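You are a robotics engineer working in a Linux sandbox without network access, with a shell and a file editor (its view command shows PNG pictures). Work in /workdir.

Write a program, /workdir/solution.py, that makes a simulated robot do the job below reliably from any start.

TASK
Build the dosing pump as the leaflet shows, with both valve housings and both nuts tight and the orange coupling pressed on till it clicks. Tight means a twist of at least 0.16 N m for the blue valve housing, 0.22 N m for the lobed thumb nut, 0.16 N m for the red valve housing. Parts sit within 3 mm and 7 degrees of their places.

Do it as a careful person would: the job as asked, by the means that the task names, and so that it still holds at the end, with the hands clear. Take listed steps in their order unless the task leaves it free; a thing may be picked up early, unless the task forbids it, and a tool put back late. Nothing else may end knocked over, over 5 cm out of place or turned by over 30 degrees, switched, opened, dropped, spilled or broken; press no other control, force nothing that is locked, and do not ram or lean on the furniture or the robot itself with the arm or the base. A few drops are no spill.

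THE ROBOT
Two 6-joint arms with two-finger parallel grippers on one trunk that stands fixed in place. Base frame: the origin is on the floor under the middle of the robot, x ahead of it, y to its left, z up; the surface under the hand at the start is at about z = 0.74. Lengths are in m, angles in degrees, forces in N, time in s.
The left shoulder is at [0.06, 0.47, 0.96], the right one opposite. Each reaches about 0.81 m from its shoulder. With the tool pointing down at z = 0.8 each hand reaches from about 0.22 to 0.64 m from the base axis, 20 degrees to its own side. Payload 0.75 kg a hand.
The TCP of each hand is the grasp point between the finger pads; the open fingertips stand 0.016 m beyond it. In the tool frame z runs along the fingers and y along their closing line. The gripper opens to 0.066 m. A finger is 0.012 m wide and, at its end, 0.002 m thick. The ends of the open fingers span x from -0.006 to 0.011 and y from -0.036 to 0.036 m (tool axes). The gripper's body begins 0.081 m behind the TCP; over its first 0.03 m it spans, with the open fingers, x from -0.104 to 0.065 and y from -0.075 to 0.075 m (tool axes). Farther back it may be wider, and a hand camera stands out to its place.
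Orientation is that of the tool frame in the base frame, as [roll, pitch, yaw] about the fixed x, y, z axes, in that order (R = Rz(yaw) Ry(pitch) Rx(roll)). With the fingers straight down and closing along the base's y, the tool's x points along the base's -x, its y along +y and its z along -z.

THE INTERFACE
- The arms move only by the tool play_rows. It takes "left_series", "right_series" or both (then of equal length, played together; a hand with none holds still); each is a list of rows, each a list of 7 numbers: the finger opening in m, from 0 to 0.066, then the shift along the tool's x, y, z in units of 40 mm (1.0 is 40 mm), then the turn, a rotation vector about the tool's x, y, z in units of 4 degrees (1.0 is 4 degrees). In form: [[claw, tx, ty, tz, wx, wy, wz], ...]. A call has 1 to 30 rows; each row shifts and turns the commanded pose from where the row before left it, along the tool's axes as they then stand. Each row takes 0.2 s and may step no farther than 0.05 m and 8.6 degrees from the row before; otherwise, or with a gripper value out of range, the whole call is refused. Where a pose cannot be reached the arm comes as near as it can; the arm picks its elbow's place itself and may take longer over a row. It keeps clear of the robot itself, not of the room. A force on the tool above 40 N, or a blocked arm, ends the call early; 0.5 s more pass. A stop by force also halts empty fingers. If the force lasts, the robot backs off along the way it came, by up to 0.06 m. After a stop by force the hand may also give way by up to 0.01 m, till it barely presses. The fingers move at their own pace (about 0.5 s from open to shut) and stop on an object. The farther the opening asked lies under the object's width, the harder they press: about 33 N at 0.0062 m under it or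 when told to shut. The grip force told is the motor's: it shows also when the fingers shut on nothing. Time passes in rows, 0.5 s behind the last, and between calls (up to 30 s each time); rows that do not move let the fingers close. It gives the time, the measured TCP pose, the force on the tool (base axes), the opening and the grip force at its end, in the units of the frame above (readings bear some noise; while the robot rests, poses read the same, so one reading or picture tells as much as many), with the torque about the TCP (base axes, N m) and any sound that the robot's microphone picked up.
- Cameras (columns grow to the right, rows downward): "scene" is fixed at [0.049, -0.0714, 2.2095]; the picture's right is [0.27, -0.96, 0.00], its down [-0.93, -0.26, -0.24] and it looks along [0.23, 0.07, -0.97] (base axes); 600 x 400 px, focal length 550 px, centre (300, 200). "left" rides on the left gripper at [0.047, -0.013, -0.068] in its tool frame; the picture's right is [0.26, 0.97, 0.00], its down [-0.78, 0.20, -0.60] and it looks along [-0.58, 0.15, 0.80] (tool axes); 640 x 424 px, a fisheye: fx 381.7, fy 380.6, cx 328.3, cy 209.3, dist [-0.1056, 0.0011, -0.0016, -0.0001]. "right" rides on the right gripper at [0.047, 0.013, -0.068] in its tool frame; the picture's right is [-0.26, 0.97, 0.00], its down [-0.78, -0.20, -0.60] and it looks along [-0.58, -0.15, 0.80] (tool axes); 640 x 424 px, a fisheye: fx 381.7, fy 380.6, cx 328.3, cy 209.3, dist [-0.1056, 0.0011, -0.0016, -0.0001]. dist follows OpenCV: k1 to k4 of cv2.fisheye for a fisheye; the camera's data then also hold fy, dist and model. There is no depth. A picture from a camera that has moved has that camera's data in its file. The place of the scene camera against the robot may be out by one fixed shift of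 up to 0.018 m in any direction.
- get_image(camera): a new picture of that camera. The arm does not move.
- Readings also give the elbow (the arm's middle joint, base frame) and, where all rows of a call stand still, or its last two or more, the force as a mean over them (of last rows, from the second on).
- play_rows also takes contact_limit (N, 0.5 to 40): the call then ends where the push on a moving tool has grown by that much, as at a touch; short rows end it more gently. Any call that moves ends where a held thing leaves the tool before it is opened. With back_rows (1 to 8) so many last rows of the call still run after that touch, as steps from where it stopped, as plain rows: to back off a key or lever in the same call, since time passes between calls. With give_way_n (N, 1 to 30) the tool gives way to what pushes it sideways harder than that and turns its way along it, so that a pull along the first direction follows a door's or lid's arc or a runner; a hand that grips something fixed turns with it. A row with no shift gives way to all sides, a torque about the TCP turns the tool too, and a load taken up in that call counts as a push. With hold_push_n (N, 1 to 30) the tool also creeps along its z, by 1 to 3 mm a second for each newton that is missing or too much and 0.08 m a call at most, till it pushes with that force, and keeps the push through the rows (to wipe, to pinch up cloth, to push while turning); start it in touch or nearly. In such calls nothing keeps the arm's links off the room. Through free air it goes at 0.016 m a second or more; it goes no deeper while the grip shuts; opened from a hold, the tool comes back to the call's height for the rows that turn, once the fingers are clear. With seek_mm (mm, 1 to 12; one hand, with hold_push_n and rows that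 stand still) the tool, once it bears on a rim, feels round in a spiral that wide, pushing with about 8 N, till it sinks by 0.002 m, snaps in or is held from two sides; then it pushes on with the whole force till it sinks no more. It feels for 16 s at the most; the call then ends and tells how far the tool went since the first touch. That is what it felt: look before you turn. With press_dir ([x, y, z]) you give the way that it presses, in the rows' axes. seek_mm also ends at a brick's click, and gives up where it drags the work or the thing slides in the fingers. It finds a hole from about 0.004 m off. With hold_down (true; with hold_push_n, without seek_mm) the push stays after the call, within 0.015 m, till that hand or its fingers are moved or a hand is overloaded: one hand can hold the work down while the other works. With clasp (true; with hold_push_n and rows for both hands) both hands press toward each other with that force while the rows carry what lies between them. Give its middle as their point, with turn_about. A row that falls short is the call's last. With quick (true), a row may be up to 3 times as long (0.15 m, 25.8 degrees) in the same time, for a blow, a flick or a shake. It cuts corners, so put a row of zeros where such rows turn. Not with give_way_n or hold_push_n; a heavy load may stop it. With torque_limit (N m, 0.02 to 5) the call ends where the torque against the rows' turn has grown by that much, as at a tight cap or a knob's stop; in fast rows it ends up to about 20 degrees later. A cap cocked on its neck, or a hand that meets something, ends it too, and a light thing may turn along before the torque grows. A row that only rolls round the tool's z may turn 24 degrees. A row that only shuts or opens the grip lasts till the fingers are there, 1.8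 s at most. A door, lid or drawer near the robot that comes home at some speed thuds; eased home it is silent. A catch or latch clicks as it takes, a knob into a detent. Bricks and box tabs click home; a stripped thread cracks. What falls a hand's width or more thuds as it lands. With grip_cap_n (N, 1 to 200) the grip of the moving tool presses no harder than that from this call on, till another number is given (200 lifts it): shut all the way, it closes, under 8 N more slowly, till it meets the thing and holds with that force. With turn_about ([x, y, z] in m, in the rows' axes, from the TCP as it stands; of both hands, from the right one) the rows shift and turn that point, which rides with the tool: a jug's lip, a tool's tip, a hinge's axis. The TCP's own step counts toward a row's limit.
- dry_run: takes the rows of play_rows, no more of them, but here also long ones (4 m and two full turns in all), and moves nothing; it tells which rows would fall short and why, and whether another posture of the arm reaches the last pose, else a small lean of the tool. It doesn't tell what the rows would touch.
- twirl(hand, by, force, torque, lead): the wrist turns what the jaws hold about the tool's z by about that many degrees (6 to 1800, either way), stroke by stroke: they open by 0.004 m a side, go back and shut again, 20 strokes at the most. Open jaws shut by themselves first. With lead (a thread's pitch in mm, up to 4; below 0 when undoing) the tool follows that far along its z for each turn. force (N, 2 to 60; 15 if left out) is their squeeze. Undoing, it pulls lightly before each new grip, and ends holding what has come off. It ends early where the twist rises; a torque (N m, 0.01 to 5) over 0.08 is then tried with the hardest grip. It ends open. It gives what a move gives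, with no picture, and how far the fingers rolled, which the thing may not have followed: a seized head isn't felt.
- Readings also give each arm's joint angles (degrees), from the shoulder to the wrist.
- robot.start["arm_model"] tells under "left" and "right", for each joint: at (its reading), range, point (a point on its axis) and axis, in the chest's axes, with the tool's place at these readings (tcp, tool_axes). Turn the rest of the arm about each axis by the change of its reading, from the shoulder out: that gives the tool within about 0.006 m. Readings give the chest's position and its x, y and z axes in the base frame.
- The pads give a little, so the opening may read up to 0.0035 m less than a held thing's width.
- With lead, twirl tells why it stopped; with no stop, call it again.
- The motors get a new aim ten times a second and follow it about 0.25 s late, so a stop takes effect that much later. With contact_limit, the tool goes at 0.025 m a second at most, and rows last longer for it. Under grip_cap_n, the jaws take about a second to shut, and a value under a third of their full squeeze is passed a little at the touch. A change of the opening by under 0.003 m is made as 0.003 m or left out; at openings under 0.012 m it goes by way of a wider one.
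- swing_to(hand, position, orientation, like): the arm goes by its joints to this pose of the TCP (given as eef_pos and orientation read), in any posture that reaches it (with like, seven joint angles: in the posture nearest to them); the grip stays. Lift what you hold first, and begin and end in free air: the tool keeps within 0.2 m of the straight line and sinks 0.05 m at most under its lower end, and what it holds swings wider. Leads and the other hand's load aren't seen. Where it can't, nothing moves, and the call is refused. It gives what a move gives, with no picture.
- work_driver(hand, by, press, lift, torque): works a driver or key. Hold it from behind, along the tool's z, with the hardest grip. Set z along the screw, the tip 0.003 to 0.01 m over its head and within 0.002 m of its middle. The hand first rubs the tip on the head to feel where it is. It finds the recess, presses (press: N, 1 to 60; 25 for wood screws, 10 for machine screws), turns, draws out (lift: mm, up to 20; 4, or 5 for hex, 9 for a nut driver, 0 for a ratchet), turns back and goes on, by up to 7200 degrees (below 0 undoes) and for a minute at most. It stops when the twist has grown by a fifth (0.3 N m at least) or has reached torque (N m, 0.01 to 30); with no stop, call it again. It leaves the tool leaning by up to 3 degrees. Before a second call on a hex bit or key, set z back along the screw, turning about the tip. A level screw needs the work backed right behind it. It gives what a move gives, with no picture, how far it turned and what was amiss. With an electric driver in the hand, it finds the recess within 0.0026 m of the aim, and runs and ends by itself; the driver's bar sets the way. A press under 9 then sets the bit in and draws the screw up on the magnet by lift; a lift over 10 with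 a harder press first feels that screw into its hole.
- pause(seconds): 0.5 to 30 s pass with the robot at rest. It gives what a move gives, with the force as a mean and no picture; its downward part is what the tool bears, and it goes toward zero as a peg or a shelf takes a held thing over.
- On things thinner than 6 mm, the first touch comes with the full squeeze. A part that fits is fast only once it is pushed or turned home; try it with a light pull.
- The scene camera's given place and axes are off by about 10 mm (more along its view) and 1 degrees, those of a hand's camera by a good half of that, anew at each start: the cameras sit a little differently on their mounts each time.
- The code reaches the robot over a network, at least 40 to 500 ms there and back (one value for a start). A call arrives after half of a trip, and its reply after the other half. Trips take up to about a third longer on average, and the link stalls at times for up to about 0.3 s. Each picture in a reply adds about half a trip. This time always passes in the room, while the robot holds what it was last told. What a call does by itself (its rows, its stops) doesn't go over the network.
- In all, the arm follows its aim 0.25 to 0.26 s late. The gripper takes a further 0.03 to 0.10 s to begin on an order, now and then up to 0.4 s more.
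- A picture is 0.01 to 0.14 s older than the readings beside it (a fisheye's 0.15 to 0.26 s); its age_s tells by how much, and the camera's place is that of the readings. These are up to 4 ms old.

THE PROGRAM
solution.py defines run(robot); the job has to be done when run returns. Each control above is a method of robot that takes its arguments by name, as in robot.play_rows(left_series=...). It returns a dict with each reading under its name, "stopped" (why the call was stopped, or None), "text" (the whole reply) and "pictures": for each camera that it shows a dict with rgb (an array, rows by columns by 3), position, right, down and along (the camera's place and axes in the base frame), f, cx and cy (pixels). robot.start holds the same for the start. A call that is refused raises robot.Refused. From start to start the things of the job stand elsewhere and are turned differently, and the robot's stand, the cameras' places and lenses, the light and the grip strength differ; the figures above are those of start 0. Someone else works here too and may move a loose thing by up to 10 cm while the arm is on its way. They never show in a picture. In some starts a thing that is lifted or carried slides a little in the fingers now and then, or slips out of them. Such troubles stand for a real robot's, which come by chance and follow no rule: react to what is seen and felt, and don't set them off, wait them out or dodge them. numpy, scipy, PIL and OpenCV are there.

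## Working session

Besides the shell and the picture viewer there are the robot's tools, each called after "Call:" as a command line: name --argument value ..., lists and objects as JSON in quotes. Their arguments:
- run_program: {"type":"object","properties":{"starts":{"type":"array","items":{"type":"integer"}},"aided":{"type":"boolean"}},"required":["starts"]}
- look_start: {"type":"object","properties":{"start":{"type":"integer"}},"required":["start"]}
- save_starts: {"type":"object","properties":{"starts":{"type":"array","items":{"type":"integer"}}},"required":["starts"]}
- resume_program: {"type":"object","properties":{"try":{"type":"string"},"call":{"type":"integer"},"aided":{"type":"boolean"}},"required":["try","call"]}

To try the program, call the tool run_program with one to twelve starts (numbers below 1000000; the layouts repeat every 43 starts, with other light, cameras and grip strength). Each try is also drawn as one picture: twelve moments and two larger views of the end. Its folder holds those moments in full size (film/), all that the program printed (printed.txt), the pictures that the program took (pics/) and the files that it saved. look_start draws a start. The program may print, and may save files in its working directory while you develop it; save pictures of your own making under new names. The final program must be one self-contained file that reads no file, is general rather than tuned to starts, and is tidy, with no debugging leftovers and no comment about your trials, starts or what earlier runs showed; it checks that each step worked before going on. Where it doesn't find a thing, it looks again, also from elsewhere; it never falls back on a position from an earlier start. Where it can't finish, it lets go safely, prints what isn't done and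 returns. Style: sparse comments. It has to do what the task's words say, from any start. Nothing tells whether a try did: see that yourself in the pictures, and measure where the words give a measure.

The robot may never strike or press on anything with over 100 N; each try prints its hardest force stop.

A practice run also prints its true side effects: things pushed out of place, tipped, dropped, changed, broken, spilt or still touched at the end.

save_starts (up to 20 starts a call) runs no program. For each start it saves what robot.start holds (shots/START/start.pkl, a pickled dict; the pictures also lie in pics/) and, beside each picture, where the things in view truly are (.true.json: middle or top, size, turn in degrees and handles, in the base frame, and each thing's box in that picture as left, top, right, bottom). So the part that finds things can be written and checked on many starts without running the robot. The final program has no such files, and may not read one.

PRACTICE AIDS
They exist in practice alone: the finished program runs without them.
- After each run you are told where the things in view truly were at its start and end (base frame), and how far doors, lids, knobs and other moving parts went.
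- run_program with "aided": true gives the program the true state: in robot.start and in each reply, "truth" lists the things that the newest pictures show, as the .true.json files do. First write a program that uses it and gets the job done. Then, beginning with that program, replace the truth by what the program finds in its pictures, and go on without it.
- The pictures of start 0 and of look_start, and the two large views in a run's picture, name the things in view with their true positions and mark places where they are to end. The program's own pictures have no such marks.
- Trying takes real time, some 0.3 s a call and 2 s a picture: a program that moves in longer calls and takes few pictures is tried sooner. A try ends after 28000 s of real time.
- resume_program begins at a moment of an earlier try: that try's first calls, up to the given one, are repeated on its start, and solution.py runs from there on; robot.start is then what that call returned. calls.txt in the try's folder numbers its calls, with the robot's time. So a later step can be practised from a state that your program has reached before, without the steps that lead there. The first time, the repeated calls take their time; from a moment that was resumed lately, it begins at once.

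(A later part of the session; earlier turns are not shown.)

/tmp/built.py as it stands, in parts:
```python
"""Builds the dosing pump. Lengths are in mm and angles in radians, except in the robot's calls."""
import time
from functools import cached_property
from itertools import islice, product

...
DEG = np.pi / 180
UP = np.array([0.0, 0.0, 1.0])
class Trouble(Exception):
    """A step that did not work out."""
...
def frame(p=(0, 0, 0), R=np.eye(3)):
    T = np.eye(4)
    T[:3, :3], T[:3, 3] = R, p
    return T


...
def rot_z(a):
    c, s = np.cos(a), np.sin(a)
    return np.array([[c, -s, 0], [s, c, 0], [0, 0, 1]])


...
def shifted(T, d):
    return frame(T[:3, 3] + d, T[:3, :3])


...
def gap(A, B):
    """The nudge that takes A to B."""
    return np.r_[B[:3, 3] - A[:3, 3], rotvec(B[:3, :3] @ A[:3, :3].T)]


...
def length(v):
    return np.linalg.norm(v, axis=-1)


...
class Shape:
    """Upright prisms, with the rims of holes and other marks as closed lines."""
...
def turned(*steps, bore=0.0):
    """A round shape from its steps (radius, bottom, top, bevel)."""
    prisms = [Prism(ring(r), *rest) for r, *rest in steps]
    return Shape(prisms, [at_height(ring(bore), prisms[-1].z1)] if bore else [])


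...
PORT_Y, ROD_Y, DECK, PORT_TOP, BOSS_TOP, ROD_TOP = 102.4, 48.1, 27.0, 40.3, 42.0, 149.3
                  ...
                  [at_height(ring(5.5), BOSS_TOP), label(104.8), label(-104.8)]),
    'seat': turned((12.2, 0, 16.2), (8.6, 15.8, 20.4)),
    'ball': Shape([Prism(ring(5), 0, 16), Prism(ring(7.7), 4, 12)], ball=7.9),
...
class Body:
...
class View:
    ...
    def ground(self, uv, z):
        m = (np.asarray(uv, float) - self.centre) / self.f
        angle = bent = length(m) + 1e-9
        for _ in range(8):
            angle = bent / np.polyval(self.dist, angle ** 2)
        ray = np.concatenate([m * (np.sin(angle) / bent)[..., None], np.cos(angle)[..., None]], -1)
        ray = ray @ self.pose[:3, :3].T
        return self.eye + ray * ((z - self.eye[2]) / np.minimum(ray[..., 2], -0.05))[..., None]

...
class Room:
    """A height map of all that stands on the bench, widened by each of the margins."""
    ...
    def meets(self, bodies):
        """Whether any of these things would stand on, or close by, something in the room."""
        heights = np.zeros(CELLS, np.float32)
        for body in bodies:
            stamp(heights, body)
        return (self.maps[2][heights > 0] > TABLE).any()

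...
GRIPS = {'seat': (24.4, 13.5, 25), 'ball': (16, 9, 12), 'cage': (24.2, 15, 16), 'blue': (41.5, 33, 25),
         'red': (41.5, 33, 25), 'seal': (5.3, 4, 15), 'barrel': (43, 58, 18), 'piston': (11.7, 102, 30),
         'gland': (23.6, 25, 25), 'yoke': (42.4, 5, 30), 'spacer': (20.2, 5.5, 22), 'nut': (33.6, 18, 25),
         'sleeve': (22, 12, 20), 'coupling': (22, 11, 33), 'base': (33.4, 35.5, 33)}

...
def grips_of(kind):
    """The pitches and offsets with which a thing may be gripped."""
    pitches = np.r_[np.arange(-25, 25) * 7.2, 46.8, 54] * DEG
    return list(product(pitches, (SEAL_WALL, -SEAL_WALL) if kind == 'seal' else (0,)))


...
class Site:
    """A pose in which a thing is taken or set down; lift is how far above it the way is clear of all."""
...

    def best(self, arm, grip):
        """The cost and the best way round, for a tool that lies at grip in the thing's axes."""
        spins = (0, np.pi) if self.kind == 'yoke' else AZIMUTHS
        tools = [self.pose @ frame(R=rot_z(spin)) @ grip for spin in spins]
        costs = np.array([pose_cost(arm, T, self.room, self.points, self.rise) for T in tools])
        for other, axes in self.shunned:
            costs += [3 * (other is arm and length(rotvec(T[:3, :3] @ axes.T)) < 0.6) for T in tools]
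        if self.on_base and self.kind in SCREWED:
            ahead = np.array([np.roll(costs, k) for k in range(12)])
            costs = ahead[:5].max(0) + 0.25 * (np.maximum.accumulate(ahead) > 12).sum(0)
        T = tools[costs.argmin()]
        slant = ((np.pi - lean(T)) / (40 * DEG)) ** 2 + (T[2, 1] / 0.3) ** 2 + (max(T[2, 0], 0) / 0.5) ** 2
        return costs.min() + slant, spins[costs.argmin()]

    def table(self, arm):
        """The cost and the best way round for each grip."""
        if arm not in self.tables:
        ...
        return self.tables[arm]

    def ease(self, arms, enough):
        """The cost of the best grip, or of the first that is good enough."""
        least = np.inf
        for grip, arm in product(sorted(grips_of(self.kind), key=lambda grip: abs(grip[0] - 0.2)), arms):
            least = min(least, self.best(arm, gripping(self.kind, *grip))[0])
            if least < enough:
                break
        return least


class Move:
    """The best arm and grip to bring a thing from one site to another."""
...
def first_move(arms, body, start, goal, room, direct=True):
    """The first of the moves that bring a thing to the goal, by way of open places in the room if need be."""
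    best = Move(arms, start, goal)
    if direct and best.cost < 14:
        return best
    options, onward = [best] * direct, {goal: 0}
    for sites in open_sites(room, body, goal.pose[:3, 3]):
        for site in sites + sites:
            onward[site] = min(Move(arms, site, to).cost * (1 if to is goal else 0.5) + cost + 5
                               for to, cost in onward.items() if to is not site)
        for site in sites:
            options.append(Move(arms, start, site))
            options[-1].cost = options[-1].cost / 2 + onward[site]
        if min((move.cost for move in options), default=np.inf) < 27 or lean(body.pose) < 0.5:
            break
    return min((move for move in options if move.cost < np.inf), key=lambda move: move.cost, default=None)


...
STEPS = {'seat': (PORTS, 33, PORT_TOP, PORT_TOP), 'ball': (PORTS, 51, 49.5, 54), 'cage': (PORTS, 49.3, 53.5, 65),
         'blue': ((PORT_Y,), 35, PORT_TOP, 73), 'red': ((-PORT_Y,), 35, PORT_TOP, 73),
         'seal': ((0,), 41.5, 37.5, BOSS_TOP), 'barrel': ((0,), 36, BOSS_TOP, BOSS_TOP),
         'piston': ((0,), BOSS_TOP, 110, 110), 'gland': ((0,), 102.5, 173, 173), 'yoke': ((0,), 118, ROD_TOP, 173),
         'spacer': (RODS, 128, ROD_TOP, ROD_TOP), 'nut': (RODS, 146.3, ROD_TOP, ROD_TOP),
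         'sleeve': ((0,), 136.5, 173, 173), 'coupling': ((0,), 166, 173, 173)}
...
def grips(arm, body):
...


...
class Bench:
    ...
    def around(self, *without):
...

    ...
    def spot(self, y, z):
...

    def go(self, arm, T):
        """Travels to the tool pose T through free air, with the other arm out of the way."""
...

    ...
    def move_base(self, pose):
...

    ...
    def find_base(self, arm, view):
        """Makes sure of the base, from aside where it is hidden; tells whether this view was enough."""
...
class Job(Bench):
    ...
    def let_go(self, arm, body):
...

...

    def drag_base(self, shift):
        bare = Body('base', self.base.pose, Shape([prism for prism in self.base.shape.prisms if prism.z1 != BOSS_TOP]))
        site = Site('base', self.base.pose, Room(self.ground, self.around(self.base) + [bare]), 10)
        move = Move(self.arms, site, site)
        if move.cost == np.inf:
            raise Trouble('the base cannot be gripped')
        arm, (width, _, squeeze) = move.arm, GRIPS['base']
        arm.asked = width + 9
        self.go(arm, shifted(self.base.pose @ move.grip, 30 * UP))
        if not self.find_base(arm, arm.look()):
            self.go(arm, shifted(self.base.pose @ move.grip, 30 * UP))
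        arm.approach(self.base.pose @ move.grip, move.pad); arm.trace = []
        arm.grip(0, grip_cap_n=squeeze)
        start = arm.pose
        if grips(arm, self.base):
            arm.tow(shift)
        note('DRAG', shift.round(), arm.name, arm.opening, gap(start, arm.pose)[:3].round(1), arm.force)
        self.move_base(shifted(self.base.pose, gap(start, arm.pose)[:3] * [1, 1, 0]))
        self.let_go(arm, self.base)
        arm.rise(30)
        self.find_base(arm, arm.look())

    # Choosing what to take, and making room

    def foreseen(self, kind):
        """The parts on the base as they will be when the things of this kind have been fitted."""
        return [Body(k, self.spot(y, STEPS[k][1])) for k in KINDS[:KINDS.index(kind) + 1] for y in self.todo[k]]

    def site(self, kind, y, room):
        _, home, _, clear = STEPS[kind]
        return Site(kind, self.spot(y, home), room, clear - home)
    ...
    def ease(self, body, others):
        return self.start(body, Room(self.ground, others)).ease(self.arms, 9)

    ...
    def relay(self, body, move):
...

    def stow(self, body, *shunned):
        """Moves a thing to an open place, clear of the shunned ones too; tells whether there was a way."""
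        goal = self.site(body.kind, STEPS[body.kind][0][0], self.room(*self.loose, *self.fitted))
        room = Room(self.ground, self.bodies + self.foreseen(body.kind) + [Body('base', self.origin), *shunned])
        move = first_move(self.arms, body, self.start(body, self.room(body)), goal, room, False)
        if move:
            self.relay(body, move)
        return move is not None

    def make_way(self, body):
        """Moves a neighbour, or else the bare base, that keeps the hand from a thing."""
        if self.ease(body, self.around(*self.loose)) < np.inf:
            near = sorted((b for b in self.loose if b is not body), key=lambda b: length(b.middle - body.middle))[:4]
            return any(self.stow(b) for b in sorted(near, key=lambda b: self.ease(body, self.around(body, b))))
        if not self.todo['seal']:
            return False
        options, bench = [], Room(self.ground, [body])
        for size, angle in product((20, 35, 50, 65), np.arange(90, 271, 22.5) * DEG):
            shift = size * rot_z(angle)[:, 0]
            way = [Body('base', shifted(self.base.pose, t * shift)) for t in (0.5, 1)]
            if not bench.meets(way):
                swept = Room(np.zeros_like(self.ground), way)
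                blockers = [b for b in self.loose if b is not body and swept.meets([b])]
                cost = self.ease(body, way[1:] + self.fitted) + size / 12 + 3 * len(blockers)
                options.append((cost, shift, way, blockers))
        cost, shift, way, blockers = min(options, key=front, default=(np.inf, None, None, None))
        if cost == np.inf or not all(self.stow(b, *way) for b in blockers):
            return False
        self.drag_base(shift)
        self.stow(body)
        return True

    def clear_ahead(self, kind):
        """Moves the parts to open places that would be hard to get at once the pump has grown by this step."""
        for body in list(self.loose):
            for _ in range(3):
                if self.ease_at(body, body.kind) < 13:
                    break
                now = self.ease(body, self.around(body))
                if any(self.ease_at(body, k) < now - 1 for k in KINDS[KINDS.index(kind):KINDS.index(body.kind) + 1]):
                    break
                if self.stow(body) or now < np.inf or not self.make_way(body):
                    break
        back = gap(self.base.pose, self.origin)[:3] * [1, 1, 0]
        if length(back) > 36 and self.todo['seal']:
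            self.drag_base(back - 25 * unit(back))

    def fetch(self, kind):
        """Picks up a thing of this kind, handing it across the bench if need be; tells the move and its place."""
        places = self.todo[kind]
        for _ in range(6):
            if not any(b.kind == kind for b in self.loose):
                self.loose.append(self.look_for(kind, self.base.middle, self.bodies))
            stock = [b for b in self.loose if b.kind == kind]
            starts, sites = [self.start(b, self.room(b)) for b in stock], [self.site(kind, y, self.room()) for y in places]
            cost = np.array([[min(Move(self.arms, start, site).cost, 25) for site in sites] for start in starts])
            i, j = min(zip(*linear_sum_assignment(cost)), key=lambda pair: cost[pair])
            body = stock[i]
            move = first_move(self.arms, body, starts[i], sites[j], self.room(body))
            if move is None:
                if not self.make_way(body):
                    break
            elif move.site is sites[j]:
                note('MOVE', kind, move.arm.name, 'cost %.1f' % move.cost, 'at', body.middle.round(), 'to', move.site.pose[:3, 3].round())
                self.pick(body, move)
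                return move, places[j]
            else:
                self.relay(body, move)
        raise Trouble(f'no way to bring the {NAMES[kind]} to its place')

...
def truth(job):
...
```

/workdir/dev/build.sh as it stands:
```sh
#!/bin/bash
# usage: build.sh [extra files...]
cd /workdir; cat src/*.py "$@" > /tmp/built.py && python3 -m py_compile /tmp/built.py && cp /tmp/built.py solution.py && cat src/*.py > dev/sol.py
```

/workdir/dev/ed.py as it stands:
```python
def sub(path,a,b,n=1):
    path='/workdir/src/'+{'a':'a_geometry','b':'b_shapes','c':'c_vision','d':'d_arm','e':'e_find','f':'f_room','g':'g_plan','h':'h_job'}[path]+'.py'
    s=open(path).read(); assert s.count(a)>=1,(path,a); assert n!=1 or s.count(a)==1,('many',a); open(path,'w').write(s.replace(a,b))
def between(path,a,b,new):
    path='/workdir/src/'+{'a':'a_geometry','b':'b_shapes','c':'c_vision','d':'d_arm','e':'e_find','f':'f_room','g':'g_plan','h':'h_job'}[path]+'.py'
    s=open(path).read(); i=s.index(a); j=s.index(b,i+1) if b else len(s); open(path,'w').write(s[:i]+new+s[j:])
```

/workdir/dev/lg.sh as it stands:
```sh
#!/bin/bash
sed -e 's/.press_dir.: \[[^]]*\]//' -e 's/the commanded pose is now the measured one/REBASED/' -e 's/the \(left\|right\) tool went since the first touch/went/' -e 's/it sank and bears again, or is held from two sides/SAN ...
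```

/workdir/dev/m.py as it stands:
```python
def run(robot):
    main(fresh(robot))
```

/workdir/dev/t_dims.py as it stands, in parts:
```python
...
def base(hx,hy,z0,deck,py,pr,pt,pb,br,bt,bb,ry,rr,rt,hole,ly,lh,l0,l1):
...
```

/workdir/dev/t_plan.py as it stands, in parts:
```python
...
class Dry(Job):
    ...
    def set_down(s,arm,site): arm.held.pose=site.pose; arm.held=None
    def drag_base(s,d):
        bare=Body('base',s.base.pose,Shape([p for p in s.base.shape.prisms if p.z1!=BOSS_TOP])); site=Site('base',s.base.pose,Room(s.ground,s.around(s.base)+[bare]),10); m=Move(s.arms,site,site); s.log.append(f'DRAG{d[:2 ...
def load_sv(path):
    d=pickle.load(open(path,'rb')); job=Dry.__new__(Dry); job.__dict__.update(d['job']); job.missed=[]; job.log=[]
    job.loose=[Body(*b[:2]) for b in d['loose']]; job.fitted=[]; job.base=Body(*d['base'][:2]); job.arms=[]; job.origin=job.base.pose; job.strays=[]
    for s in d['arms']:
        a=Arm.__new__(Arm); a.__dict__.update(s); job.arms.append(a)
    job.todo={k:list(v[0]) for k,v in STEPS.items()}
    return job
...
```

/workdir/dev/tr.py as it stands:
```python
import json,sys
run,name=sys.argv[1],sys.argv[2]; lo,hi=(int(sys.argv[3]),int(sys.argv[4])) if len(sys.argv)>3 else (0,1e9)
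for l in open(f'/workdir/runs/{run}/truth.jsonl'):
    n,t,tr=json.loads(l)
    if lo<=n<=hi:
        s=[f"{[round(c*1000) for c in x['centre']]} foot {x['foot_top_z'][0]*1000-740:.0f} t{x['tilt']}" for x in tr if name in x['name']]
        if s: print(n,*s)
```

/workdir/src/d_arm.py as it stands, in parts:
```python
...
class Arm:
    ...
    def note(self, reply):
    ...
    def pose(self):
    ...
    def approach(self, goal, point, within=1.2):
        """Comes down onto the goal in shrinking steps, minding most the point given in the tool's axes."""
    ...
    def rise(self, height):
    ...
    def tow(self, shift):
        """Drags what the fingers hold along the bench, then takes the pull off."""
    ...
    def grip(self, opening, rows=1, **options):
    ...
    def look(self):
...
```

```bash
cd /workdir/dev && ./lg.sh 036_start7; cp ../runs/036_start7/ck_survey.pkl sv7.pkl; ./build.sh; cat > t_tmp.py <<'EOF'
from t_plan import *
for s in (7,11,1,4,8):
  job=load_sv(f'sv{s}.pkl'); print(s,job.base.pose[:3,3].round(),[(o.kind,(o.middle-job.base.middle)[:2].round()) for o in job.loose if length((o.middle-job.base.middle)[:2])<130])
  bare=Body('base',job.base.pose,Shape([p for p in job.base.shape.prisms if p.z1!=BOSS_TOP]))
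  for name,others in (('all',job.loose),('none',[])):
    site=Site('base',job.base.pose,Room(job.ground,others+[bare]),10)
    for arm in job.arms:
        t=site.table(arm); print('  ',name,arm.name,[(round(grips_of('base')[k][0]/DEG),int(t[k,0]),round(t[k,1]/DEG)) for k in np.flatnonzero(np.isfinite(t[:,0]))])
EOF
python3 t_tmp.py | sed 's/array//g'
```

```text
   0 START clock 11:31:01
  44 survey 20 [('ball', np.float64(0.44)), ('piston', np.float64(0.43))]
  44   TRUTH
  44 CHECKPOINT survey t 77.4 clock 11:32:18 cpu 17
  44 TROUBLE the base cannot be gripped
  44 TROUBLE the base cannot be gripped
  44 TROUBLE the base cannot be gripped
  44 TROUBLE the base cannot be gripped
  44 TROUBLE the base cannot be gripped
7 [486.  -4. 740.] [('seat', ([-85.,  33.])), ('ball', ([89., -9.])), ('piston', ([-78., -40.]))]
   all left []
   all right []
   none left [(-50, 7, -180), (-43, 6, -180), (-36, 5, -180), (-29, 6, -180), (36, 6, 0), (43, 5, 0), (50, 6, 0), (58, 6, 0), (65, 7, 0), (47, 5, 0), (54, 5, 0)]
   none right [(-50, 7, -180), (-43, 6, -180), (-36, 5, -180), (-29, 6, -180), (36, 5, 0), (43, 5, 0), (50, 5, 0), (58, 6, 0), (65, 7, 0), (47, 5, 0), (54, 5, 0)]
11 [429.  48. 740.] [('spacer', ([ 77., -73.])), ('seat', ([-92., -24.])), ('barrel', ([-88.,  50.])), ('coupling', ([65., -8.]))]
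   all left [(-29, 9, -180)]
   all right [(-29, 9, -180)]
   none left [(-50, 7, -180), (-43, 6, -180), (-36, 6, -180), (-29, 6, -180), (36, 6, 0), (43, 5, 0), (50, 5, 0), (58, 6, 0), (65, 7, 0), (47, 6, 0), (54, 6, 0)]
   none right [(-50, 7, -180), (-43, 5, -180), (-36, 5, -180), (-29, 6, -180), (36, 5, 0), (43, 4, 0), (50, 4, 0), (58, 5, 0), (65, 6, 0), (47, 5, 0), (54, 5, 0)]
1 [524.   6. 740.] [('sleeve', ([108.,  57.])), ('coupling', ([-102.,   74.])), ('ball', ([-119.,   29.]))]
   all left [(-50, 8, -180), (-43, 5, -180), (-36, 5, -180), (-29, 6, -180), (36, 5, 0), (43, 4, 0), (50, 5, 0), (58, 5, 0), (65, 9, 0), (47, 5, 0), (54, 5, 0)]
   all right [(-50, 8, -180), (-43, 6, -180), (-36, 5, -180), (36, 5, 0), (43, 4, 0), (50, 5, 0), (58, 6, 0), (65, 9, 0), (47, 5, 0), (54, 5, 0)]
   none left [(-50, 7, -180), (-43, 5, -180), (-36, 5, -180), (-29, 6, -180), (36, 5, 0), (43, 4, 0), (50, 5, 0), (58, 5, 0), (65, 7, 0), (47, 5, 0), (54, 5, 0)]
   none right [(-50, 7, -180), (-43, 6, -180), (-36, 5, -180), (36, 5, 0), (43, 4, 0), (50, 5, 0), (58, 6, 0), (65, 7, 0), (47, 5, 0), (54, 5, 0)]
4 [481.  -2. 740.] [('cage', ([-78.,   4.])), ('coupling', ([-75., -63.])), ('ball', ([86., 91.]))]
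   all left [(-50, 8, -168), (-43, 8, -168), (-36, 7, -168), (-29, 6, -180), (36, 6, 0), (43, 5, 0), (50, 6, 0), (58, 8, 12), (47, 5, 0), (54, 6, 0)]
   all right [(-50, 8, -168), (-43, 8, -180), (-36, 7, -180), (-29, 6, -180), (36, 5, 0), (43, 4, 0), (50, 5, 0), (58, 8, 0), (65, 10, 12), (47, 5, 0), (54, 6, 0)]
   none left [(-50, 7, -180), (-43, 6, -180), (-36, 5, -180), (-29, 6, -180), (36, 6, 0), (43, 5, 0), (50, 5, 0), (58, 6, 0), (65, 7, 0), (47, 5, 0), (54, 5, 0)]
   none right [(-50, 7, -180), (-43, 5, -180), (-36, 5, -180), (-29, 6, -180), (36, 5, 0), (43, 4, 0), (50, 4, 0), (58, 5, 0), (65, 7, 0), (47, 5, 0), (54, 5, 0)]
8 [486.  -0. 740.] [('spacer', ([63., 98.])), ('ball', ([-62., 108.]))]
   all left [(-50, 7, -180), (-43, 6, -180), (-36, 5, -180), (-29, 6, -180), (36, 5, 0), (43, 5, 0), (50, 5, 0), (58, 6, 0), (65, 7, 0), (47, 5, 0), (54, 5, 0)]
   all right [(-50, 7, -180), (-43, 6, -180), (-36, 5, -180), (-29, 6, -180), (36, 5, 0), (43, 5, 0), (50, 5, 0), (58, 6, 0), (65, 7, 0), (47, 5, 0), (54, 5, 0)]
   none left [(-50, 7, -180), (-43, 6, -180), (-36, 5, -180), (-29, 6, -180), (36, 5, 0), (43, 5, 0), (50, 5, 0), (58, 6, 0), (65, 7, 0), (47, 5, 0), (54, 5, 0)]
   none right [(-50, 7, -180), (-43, 6, -180), (-36, 5, -180), (-29, 6, -180), (36, 5, 0), (43, 5, 0), (50, 5, 0), (58, 6, 0), (65, 7, 0), (47, 5, 0), (54, 5, 0)]
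```

```bash
cd /workdir/dev && cat > e_tmp.py <<'EOF'
from ed import *
sub('g',"'base': (33.4, 35.5, 33)}","'boss': (33.4, 8.5, 33)}")
sub('b',"""    'seat': turned""","""    'boss': turned((16.7, 0, BOSS_TOP - DECK)),
    'seat': turned""")
sub('g',"""    def best(self, arm, grip):""","""    def among(self, room):
        site = copy(self)
        site.room, site.tables = room, {}
        return site

    def best(self, arm, grip):""")
sub('a',"import time\n","import time\nfrom copy import copy\n")
sub('g',"    def ease(self, arms, enough):","    def ease(self, arms):")
sub('g',"if least < enough:","if least < 9:")
sub('g',"options[-1].cost / 2 + onward[site]","options[-1].cost / 2 + min(onward[site], np.inf if direct else 60)")
between('h',"    def drag_base(self","    # Choosing",'''    def drag_base(self, shift):
        boss = Body('boss', self.spot(0, DECK))
        for _ in range(4):
            site = self.start(boss, self.room())
            if not self.unblock(site):
                break
        move = Move(self.arms, site, site)
        if move.cost == np.inf:
            raise Trouble('the base cannot be gripped')
        arm, (width, _, squeeze) = move.arm, GRIPS['boss']
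        arm.asked = width + 16
        for _ in range(2):
            self.go(arm, shifted(self.spot(0, DECK) @ move.grip, 30 * UP))
            if self.find_base(arm, arm.look()):
                break
        arm.approach(self.spot(0, DECK) @ move.grip, move.pad); arm.trace = []
        arm.grip(0, grip_cap_n=squeeze)
        start = arm.pose
        if grips(arm, boss):
            arm.tow(shift)
        note('DRAG', shift.round(), arm.name, arm.opening, gap(start, arm.pose)[:3].round(1), arm.force)
        self.move_base(shifted(self.base.pose, gap(start, arm.pose)[:3] * [1, 1, 0]))
        self.let_go(arm, boss)
        arm.rise(30)
        self.find_base(arm, arm.look())

''')
sub('h',".ease(self.arms, 9)",".ease(self.arms)")
between('h',"    def stow(self","    def clear_ahead(",'''    def stow(self, body, *shunned):
        """Moves a thing to an open place, neither before the base nor by the shunned; tells whether there was a way."""
        goal = self.site(body.kind, STEPS[body.kind][0][0], self.room(*self.loose, *self.fitted))
        kept_free = [Body('base', self.origin @ frame((-x, 0, 0))) for x in (0, 60, 120)]
        room = Room(self.ground, self.bodies + self.foreseen(body.kind) + kept_free + list(shunned))
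        move = first_move(self.arms, body, self.start(body, self.room(body)), goal, room, False)
        if move:
            self.relay(body, move)
        return move is not None

    def unblock(self, site, *without):
        """Moves the loose thing that is most in the hand's way at a site; tells whether one was."""
        def ease(*gone):
            return site.among(self.room(*without, *gone)).ease(self.arms)

        now = ease()
        if now < 13 or not ease(*self.loose) < now - 4:
            return False
        near = sorted((b for b in self.loose if b not in without), key=lambda b: length(b.middle - site.pose[:3, 3]))[:6]
        near.sort(key=lambda b: (ease(b), -ease(*(other for other in self.loose if other is not b))))
        return any(self.stow(b) for b in near[:3])

    def make_way(self, body):
        """Moves a neighbour, or else the bare base, that keeps the hand from a thing."""
        if self.unblock(self.start(body, self.room(body)), body):
            return True
        if not self.todo['seal']:
            return False
        options, bench = [], Room(self.ground, [body])
        for size, angle in product((20, 35, 50, 65), np.arange(90, 271, 22.5) * DEG):
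            shift = size * rot_z(angle)[:, 0]
            way = [Body('base', shifted(self.base.pose, t * shift)) for t in (0.5, 1)]
            if not bench.meets(way):
                swept = Room(np.zeros_like(self.ground), way)
                blockers = [b for b in self.loose if b is not body and swept.meets([b])]
                cost = self.ease(body, way[1:] + self.fitted) + size / 12 + 3 * len(blockers)
                options.append((cost, shift, way, blockers))
        cost, shift, way, blockers = min(options, key=front, default=(np.inf, None, None, None))
        if cost == np.inf or not all(self.stow(b, *way) for b in blockers):
            return False
        self.drag_base(shift)
        return self.stow(body) or True

''')
sub('h',"        return self.stow(body) or True\n","        self.stow(body)\n        return True\n")
sub('h',"""            body = stock[i]
""","""            body = stock[i]
            if cost[i, j] > 14 and self.unblock(sites[j], body):
                continue
""")
sub('h',"for _ in range(6):\n            if not any","for _ in range(8):\n            if not any")
s=open('t_plan.py').read()
i=s.index("    def drag_base"); j=s.index("def load_sv")
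s=s[:i]+'''    def drag_base(s,d):
        boss=Body('boss',s.spot(0,DECK))
        for _ in range(4):
            site=s.start(boss,s.room())
            if not s.unblock(site): break
        m=Move(s.arms,site,site); s.log.append(f'DRAG{d[:2].round()}{m.arm.name[0]}{m.cost:.0f}'); s.move_base(shifted(s.base.pose,d))
'''+s[j:]
open('t_plan.py','w').write(s)
EOF
python3 e_tmp.py && ./build.sh && (python3 t_plan.py 7 11 1 > /tmp/p1.txt 2>&1 & python3 t_plan.py 10 9 5 > /tmp/p2.txt 2>&1; wait; cat /tmp/p1.txt /tmp/p2.txt)
```

```text
7 [467.   4.] 33s piston*R11/0 DRAG[-18.   8.]r13 ball*R15/-36 seatL5/-7 seatR5/22 ballR4/14 ballL5/-7 cageR6/0 cageL8/0 blueL7/22 (l7:100) red*L18/58 redR7/14 (r14:125) sealL10/47 barrelL5/14 pistonR4/22 glandR7/22 yokeR8/-22 spacerR6/14 spacerR10/36 nutR4/14 (r7:140) nutL7/36 (l7:160) sleeveR7/22 couplingR7/22 (l14)
11 [409.  48.] 41s barrel*L10/0 DRAG[-20.   0.]r12 coupling*L10/14 seatR4/22 seatL5/-7 ballL4/14 ballL9/29 cageL8/0 cageL10/22 blueL7/14 (l7:105) red~L24/-94 red*L17/-43 redR7/22 (r7:100) sealL11/47 barrelL3/0 pistonR5/22 glandL6/7 yokeR9/-22 spacerL9/29 spacerR9/29 nutR4/14 (l7:150) nut*R10/0 nutL3/0 (l0:240) sleeveR9/22 couplingL6/7 (l0)
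1 [524.   6.] 26s sleeve*L15/43 seatL5/14 seatR5/22 ballR4/14 ballL4/14 cageL8/7 cage*L14/0 cageR8/7 blueL8/14 (l7:100) red*L17/54 redR8/22 (r7:100) sealL11/43 barrelL8/29 pistonL5/36 glandR10/43 yokeR12/43 spacerR6/22 spacerR12/43 nutR6/29 (r22:100) nut*R13/0 nutL6/22 (l22:110) sleeveL11/36 couplingR7/29 (l29)
10 [486. -98.] 37s red~L23/-108 barrel*L10/7 seatR4/22 seatL5/22 ballL4/22 ballR5/14 cageR6/0 cageL16/50 blueL9/22 (l14:70) red*L17/58 redR7/14 (r7:100) sealL12/50 barrelR3/0 pistonR3/7 glandR5/7 yokeR6/7 spacerR6/0 spacerR6/14 nutR3/0 (r0:240) nutR6/22 (r14:140) sleeve*L16/43 sleeveR8/7 couplingR5/7 (r7)
9 [ 476. -200.] 24s seatR5/22 seat*L11/22 seatR5/-7 ballR4/14 ballL13/-36 cageR6/0 cageR9/14 blueL13/43 (r7:40) redR15/-43 (r7:100) sealR11/-36 barrel*L10/0 barrelR3/0 pistonR3/0 glandR5/0 yokeR6/0 spacerR5/0 spacerR6/0 nutR3/0 (r0:240) nutR4/22 (r0:240) sleeveR8/0 couplingR5/0 (r0)
5 [483. -51.] 26s spacer*R14/14 seatR4/22 seatL4/22 ballR4/14 ball*L13/36 ballL3/14 cageR6/0 cageL8/7 blueL8/14 (l7:100) red*L17/58 redR7/22 (r7:100) sealL10/47 barrelL8/36 pistonR4/14 glandR7/14 yokeR7/22 spacerR5/7 spacerR12/36 nutR3/7 (r0:240) nutR11/22 (l22:80) sleeveR6/14 couplingR15/50 (r14)
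```

```bash
cd /workdir/dev && cat > e_tmp.py <<'EOF'
from ed import *
sub('h',"""        if self.unblock(self.start(body, self.room(body)), body):
            return True
""","""        if self.ease(body, self.around(*self.loose)) < np.inf:
            return self.unblock(self.start(body, self.room(body)), body)
""")
sub('h',"size / 12","size / 20")
EOF
python3 e_tmp.py; cd /workdir; echo $(( $(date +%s)+480 )) > dev/deadline; dev/build.sh dev/wrap.py dev/m.py
```

```text
(no output)
```

Call:
run_program --starts '[7]' --aided true

```text
start 7: the program crashed; ended at 501 s after 277 calls; force stops 0; side effects: none; picture: runs/037_start7/film.png
truly, at the start (base frame, m): valve seat middle [0.314, 0.424, 0.75], turned -123.0 degrees; valve ball middle [0.492, 0.406, 0.748], turned -3.0 degrees; ball cage middle [0.295, 0.006, 0.751], turned -88.0 degrees; brass spacer middle [0.518, -0.362, 0.745], turned -75.0 degrees; valve seat middle [0.395, 0.033, 0.75], turned -69.0 degrees; valve ball middle [0.57, -0.007, 0.748], turned 75.0 degrees; ball cage middle [0.381, 0.167, 0.751], turned 108.0 degrees; brass spacer middle [0.432, -0.177, 0.745], turned 156.0 degrees; barrel seal middle [0.635, 0.118, 0.744], turned -74.0 degrees; pump barrel middle [0.437, 0.397, 0.777], turned -22.0 degrees; pump piston middle [0.402, -0.04, 0.805], turned -163.0 degrees; rod gland middle [0.568, -0.485, 0.757], turned -155.0 degrees; pump yoke middle [0.324, -0.285, 0.745], turned -112.0 degrees; stroke sleeve middle [0.518, -0.25, 0.751], turned 80.0 degrees; blue valve housing middle [0.587, 0.413, 0.765], turned 101.0 degrees; lobed thumb nut middle [0.362, -0.161, 0.752], turned 48.0 degrees
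truly, at the end (base frame, m): valve seat middle [0.454, 0.079, 0.783], turned -75.0 degrees; valve ball middle [0.492, 0.406, 0.748], turned -3.0 degrees; ball cage middle [0.295, 0.006, 0.751], turned -88.0 degrees; brass spacer middle [0.518, -0.362, 0.745], turned -75.0 degrees; valve seat middle [0.41, -0.124, 0.752], turned 38.0 degrees; valve ball middle [0.289, -0.108, 0.748], turned -57.0 degrees; ball cage middle [0.381, 0.167, 0.751], turned 108.0 degrees; brass spacer middle [0.432, -0.177, 0.745], turned 156.0 degrees; pump barrel middle [0.437, 0.397, 0.777], turned -22.0 degrees; rod gland middle [0.568, -0.485, 0.757], turned -155.0 degrees; pump yoke middle [0.324, -0.285, 0.745], turned -112.0 degrees; stroke sleeve middle [0.518, -0.25, 0.751], turned 80.0 degrees; blue valve housing middle [0.587, 0.413, 0.765], turned 101.0 degrees; lobed thumb nut middle [0.342, -0.066, 0.752], turned 49.0 degrees; red valve housing middle [0.309, 0.148, 0.761], turned 108.0 degrees; lobed thumb nut middle [0.444, -0.276, 0.752], turned 173.0 degrees
out of time
```

```bash
cd /workdir/dev && ./lg.sh 037_start7 190 | grep -v "press off\|TRUTH" | head -90
```

```text
   0 START clock 11:40:21
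  44 survey 19 [('ball', np.float64(0.43))]
  86 survey 20 [('ball', np.float64(0.43)), ('piston', np.float64(0.35))]
  86 CHECKPOINT survey t 159.3 clock 11:42:53 cpu 32
  86 RELAY piston right cost 11.3 at [408. -44. 806.] to [ 470. -420.  740.] lean 0
  89   look piston support 0.71 patch 0.46 [-0.8 -0.2] tilt -2 [50. 46. 49.  2. 87. -0.]
  94   approach 6 [ 0.2  0.6  0.6  0.1 -0.2 -0.1]
  96   shut 11.1 33.2 support 0.65 [0.4 0.4] [ 3.8  0.5 10. ]
  99   hold 11.1 n 321 support 0.88 -> 0.88 [-0.3  0.9  0. ] [-0.1 -0.1 -0. ] est lean 0.1 foot [407.  -44.7 767.1]
 102   hold 11.1 n 321 support 0.85 -> 0.85 [0.1 0.8 0.2] [-0.1  0.1 -0. ] est lean 1.9 foot [ 468.1 -412.2  765. ]
 107   touch off [-0.2  0.2 -0.6] tilt [ 0.1 -0.3 -0. ] F [ 1.  -1.2  1.6] t 210.1
 114   base support 0.71 n 1200 [ 0.2 -0.2  1.1] z 1.1 yaw -0.4
 127 DRAG [-25. -25.   0.] right 32.9 [-27.3 -22.8  -0.7] [-0.6  1.9 -0.6]
 131   base support 0.74 n 1263 [1.8 0.7 0.3] z 1.4 yaw 0.1
 131 RELAY ball right cost 12.9 at [574. -12. 748.] to [ 294. -116.  740.] lean 0
 134   look ball support 0.76 patch 0.50 [0.9 0.8] tilt 36 [ 37.  61.  48.  25.  40. -38.]
 141   approach 8 [-0.8  1.4  1.9  0.1 -0.2  0.3]
 143   shut 14.9 9.6 support 0.86 [1.1 1.1] [ 3.7  0.5 10.7]
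 146   hold 14.7 n 34 support 1.00 -> 1.00 [-0.1  0.3 -0. ] [-0. -0.  0.] est lean 0.2 foot [574.6 -11.9 764.2]
 150   hold 14.7 n 34 support 0.15 -> 0.94 [1.3 0.3 2.1] [-0. -0.  0.] est lean 1.7 foot [ 298.5 -114.6  765.2]
 154   touch off [-0.4  1.3  1.2] tilt [0.5 0.  0. ] F [-1.2 -3.5  1.2] t 265.9
 158 MOVE seat left cost 4.7 at [322. 422. 750.] to [460.  76. 774.]
 163   look seat support 0.58 patch 0.83 [-0.6  0.2] tilt -7 [-10.  12. 133.   1.  44.  -2.]
 169   approach 7 [ 0.2  0.2 -0.4 -0.   0.  -0.2]
 171   shut 22.9 21.6 support 0.59 [0.7 0.8] [ 3.6  0.5 12.2]
 174   hold 22.9 n 173 support 0.95 -> 0.95 [ 0.1  0.2 -0.1] [0. 0. 0.] est lean 0.5 foot [320.  423.8 766.2]
 177   hold 22.9 n 173 support 0.74 -> 0.74 [0.  0.2 0. ] [0. 0. 0.] est lean 0.7 foot [460.8  80.1 793.5]
 177   base support 0.74 n 443 [-1.4  0.4 -1. ] z 0.3 yaw -0.2
 182   approach True 6 off [-1.1 -0.   6.9] tilt [ 0.1  0.2 -0.2] F [-4.4  2.3  0.7] t 296.3
 184   hold 22.9 n 173 support 0.75 -> 0.75 [-0.1  0.3  0.1] [0. 0. 0.] est lean 0.3 foot [459.7  76.8 772.5]
 188   base support 0.69 n 797 [ 0.8  0.  -0.6] z -0.3 yaw 0.2
 188   gauge seat support 0.60 [ 0.   0.2 -0.9] z 32.0 own 0.92
 188 MOVE seat right cost 6.2 at [400.  29. 750.] to [ 460. -128.  773.]
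 193   look seat support 0.61 patch 0.85 [-0.7 -0.7] tilt -22 [  62.   55.   57.  -19.   61. -113.]
 197   approach 5 [ 0.8  0.1  1.4  0.1 -0.2 -0.1]
 199   shut 22.9 22.7 support 0.50 [0.1 0.1] [ 4.4  0.5 10.4]
 201   hold 22.9 n 152 support 0.92 -> 0.92 [ 0.1  0.7 -0.1] [ 0. -0.  0.] est lean 0.1 foot [400.1  28.2 762.1]
 205   hold 22.9 n 152 support 0.70 -> 0.70 [0.1 0.3 0.1] [0.  0.1 0. ] est lean 1.2 foot [ 460.9 -126.6  797.8]
 205   base support 0.77 n 449 [-0.   0.  -0.5] z -0.8 yaw 0.3
 210   approach True 6 off [-0.5 -0.8  6.8] tilt [-0.2 -0.1 -0.1] F [-8.6 -5.8  1.7] t 338.3
 212     >> {'hold_push_n': 4, , 'seek_mm': 3} went: [-0.0005, -0.0011, -0.0023] | stop3: SANK; REBASED
 212   seek off [-0.5 -1.6  4.3] tilt [ 0.4 -0.7 -0.3] F [-5.6 -3.  -0.9] t 347.4
 214     >> {'hold_push_n': 4, , 'seek_mm': 3} went: [0.0013, 0.0091, 0.0046]
 214   seek off [1.7 8.2 8.6] tilt [ 1.  -1.2 -0. ] F [-6.7 -5.7  6.8] t 360.2
 217   hold 22.9 n 152 support 0.67 -> 0.67 [0.1 0.3 0. ] [-0.   0.2 -0. ] est lean 1.3 foot [ 462.7 -120.6  792.1]
 217   base support 0.79 n 480 [ 0.3 -0.4  0.5] z -0.3 yaw 0.3
 222   approach True 6 off [-0.3 -0.8  8.8] tilt [ 0.1 -0.1  0. ] F [-1.1 -0.6  0.5] t 367.7
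 225     >> {'hold_push_n': 4, , 'seek_mm': 3} went: [-0.0008, 0.0005, 0.0]
 225   seek off [-1.  -0.4  3.4] tilt [-0.3 -0.3  0.6] F [-6.1 -6.   2. ] t 387.8
 227     >> {'hold_push_n': 4, , 'seek_mm': 3} went: [-0.0001, -0.0008, 0.0002]
 227   seek off [-1.  -0.9  3.6] tilt [ 0.4 -0.5  0.7] F [-5.  -5.3  0.9] t 406.2
 233   hold 22.9 n 152 support 0.68 -> 0.68 [0.  0.3 0. ] [-0.   0.1 -0. ] est lean 1.3 foot [ 454.5 -129.8  785.1]
 233   base support 0.70 n 442 [ 0.1  0.5 -0.2] z -0.5 yaw 0.2
 241   approach True 9 off [-0.4 -0.3  9.6] tilt [ 0.3 -0.2 -0.1] F [2.3 2.  1.8] t 418.6
 243     >> {'hold_push_n': 4, , 'seek_mm': 3} went: [-0.0003, -0.0004, -0.0033] | stop3: SANK; REBASED
 243   seek off [-0.5 -0.7  3.7] tilt [-0.2  0.3  0.2] F [-1.8 -1.9  1.6] t 427.2
 245     >> {'hold_push_n': 4, , 'seek_mm': 3} went: [0.0005, -0.0089, 0.0047]
 245   seek off [ 0.2 -9.5  8.1] tilt [ 0.7 -0.1 -0.6] F [7.7 4.9 6.3] t 441.7
 249   hold 22.9 n 152 support 0.71 -> 0.71 [ 0.1  0.3 -0. ] [-0.   0.2 -0. ] est lean 0.5 foot [ 460.1 -139.3  794. ]
 249   base support 0.70 n 391 [-0.  -0.9  0. ] z -0.5 yaw 0.2
 257   approach True 9 off [-1.3 -0.1  7.6] tilt [ 0.4 -0.7 -0.1] F [-5.3 -3.3  1.5] t 451.9
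 259     >> {'hold_push_n': 4, , 'seek_mm': 3} went: [-0.0009, -0.0012, -0.0014] | stop3: SANK; REBASED
 259   seek off [-0.8 -0.8  5.1] tilt [ 0.6 -1.2 -0.8] F [-5.4 -3.2 -0.7] t 461.5
 261     >> {'hold_push_n': 4, , 'seek_mm': 3} went: [0.0024, 0.0021, 0.0041]
 261   seek off [2.5 1.8 8. ] tilt [ 1.4 -1.7 -0.1] F [-9.7 -3.9  5.1] t 479.9
 264 TROUBLE the seat does not go in
 268   hold 22.9 n 152 support 0.72 -> 0.72 [-0.1  0.6 -0.2] [0.  0.1 0. ] est lean 0.6 foot [357.7 -84.3 767.8]
 274   touch off [ 4.1  2.  20.2] tilt [ 0.8 -0.8  0.1] F [-4.  -5.8  1.1] t 497.5
 277 MOVE seat right cost 4.2 at [362. -82. 750.] to [ 461. -129.  772.]
```

```bash
cd /workdir/dev && ./lg.sh 037_start7 190 | grep "press off" | head; ls ../runs/037_start7/o_*; python3 tr.py 037_start7 "lobed thumb nut" | head -12; python3 mont.py 2 1 n ../runs/037_start7/o_0205_base.jpg ../runs/037_start7/o_0268_slid.jpg ../runs/037_start7/o_0233_base.jpg 2>&1 | tail -1
```

```text
 183   press off [-0.1  0.  -1. ] tilt [ 0.1  0.2 -0.3] F [-3.6  3.6  9.7] t 298.2
 211   press off [-0.5 -0.6  6.6] tilt [-0.1 -0.1  0.1] F [-3.3 -4.8  6.9] t 340.1
 213   press off [ 0.2 -1.1  4. ] tilt [ 0.5 -0.9 -0.3] F [-9.3 -7.4  8.4] t 349.0
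 223   press off [-0.1 -0.7  5.7] tilt [ 0.1 -0.1 -0. ] F [-6.2 -3.6  7.6] t 369.4
 224   press off [-0.1 -0.6  3.3] tilt [ 0.  -0.1 -0.1] F [-3.4 -2.5  3.3] t 371.0
 226   press off [-0.9 -0.3  3.3] tilt [-0.2 -0.3  0.8] F [-6.5 -8.3  7.2] t 389.4
 228   press off [-0.9 -0.8  3.5] tilt [ 0.4 -0.5  0.7] F [-6.9 -7.5  6.7] t 407.8
 242   press off [ 0.  -0.1  7. ] tilt [ 0.4 -0.3  0.2] F [-3.8 -4.7  8.3] t 420.6
 244   press off [-0.4 -0.7  3.6] tilt [-0.2  0.2  0.3] F [-0.7 -2.4  8.3] t 428.8
 258   press off [-0.1  0.5  6.4] tilt [ 0.7 -1.   0.2] F [-7.3 -6.8  6.8] t 453.7
../runs/037_start7/o_0096_shut.jpg
../runs/037_start7/o_0114_base.jpg
../runs/037_start7/o_0131_base.jpg
../runs/037_start7/o_0143_shut.jpg
../runs/037_start7/o_0150_slid.jpg
../runs/037_start7/o_0171_shut.jpg
../runs/037_start7/o_0177_base.jpg
../runs/037_start7/o_0184_in.jpg
../runs/037_start7/o_0188_done.jpg
../runs/037_start7/o_0199_shut.jpg
../runs/037_start7/o_0205_base.jpg
../runs/037_start7/o_0217_base.jpg
../runs/037_start7/o_0233_base.jpg
../runs/037_start7/o_0249_base.jpg
4 [362, -161, 752] foot 0 t0
6 [362, -161, 752] foot 0 t0
8 [362, -161, 752] foot 0 t0
10 [362, -161, 752] foot 0 t0
12 [362, -161, 752] foot 0 t0
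14 [362, -161, 752] foot 0 t0
16 [362, -161, 752] foot 0 t0
18 [362, -161, 752] foot 0 t0
20 [362, -161, 752] foot 0 t0
22 [362, -161, 752] foot 0 t0
25 [362, -161, 752] foot 0 t0
27 [362, -161, 752] foot 0 t0
FileNotFoundError: [Errno 2] No such file or directory: '../runs/037_start7/o_0268_slid.jpg'
```

```bash
cd /workdir/dev && python3 - <<'EOF'
import json
last={}
for l in open('../runs/037_start7/truth.jsonl'):
    n,t,tr=json.loads(l)
    for x in tr:
        if 'nut' in x['name'] or 'seat' in x['name']:
            k=(x['name'],tuple(round(c*1000) for c in x['centre']),x['tilt'])
            if k not in last and (n>200 or 'nut' in x['name']): print(n,k)
            last[k]=n
print([ (k,n) for k,n in last.items() if 'nut' in k[0]])
EOF
ls ../runs/037_start7/pics | tail -8; python3 mont.py 2 1 n ../runs/037_start7/o_0205_base.jpg ../runs/037_start7/o_0233_base.jpg
```

```text
4 ('lobed thumb nut', (362, -161, 752), 0)
163 ('lobed thumb nut', (341, -69, 752), 0)
201 ('valve seat', (395, 32, 772), 0)
205 ('valve seat', (456, -122, 808), 1)
217 ('valve seat', (457, -116, 802), 1)
233 ('valve seat', (450, -125, 795), 1)
249 ('valve seat', (455, -134, 804), 1)
268 ('valve seat', (353, -81, 778), 1)
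[(('lobed thumb nut', (362, -161, 752), 0), 150), (('lobed thumb nut', (341, -69, 752), 0), 268)]
251_right.json
251_right.png
270_right.json
270_right.png
287_right.json
287_right.png
307_right.json
307_right.png
```

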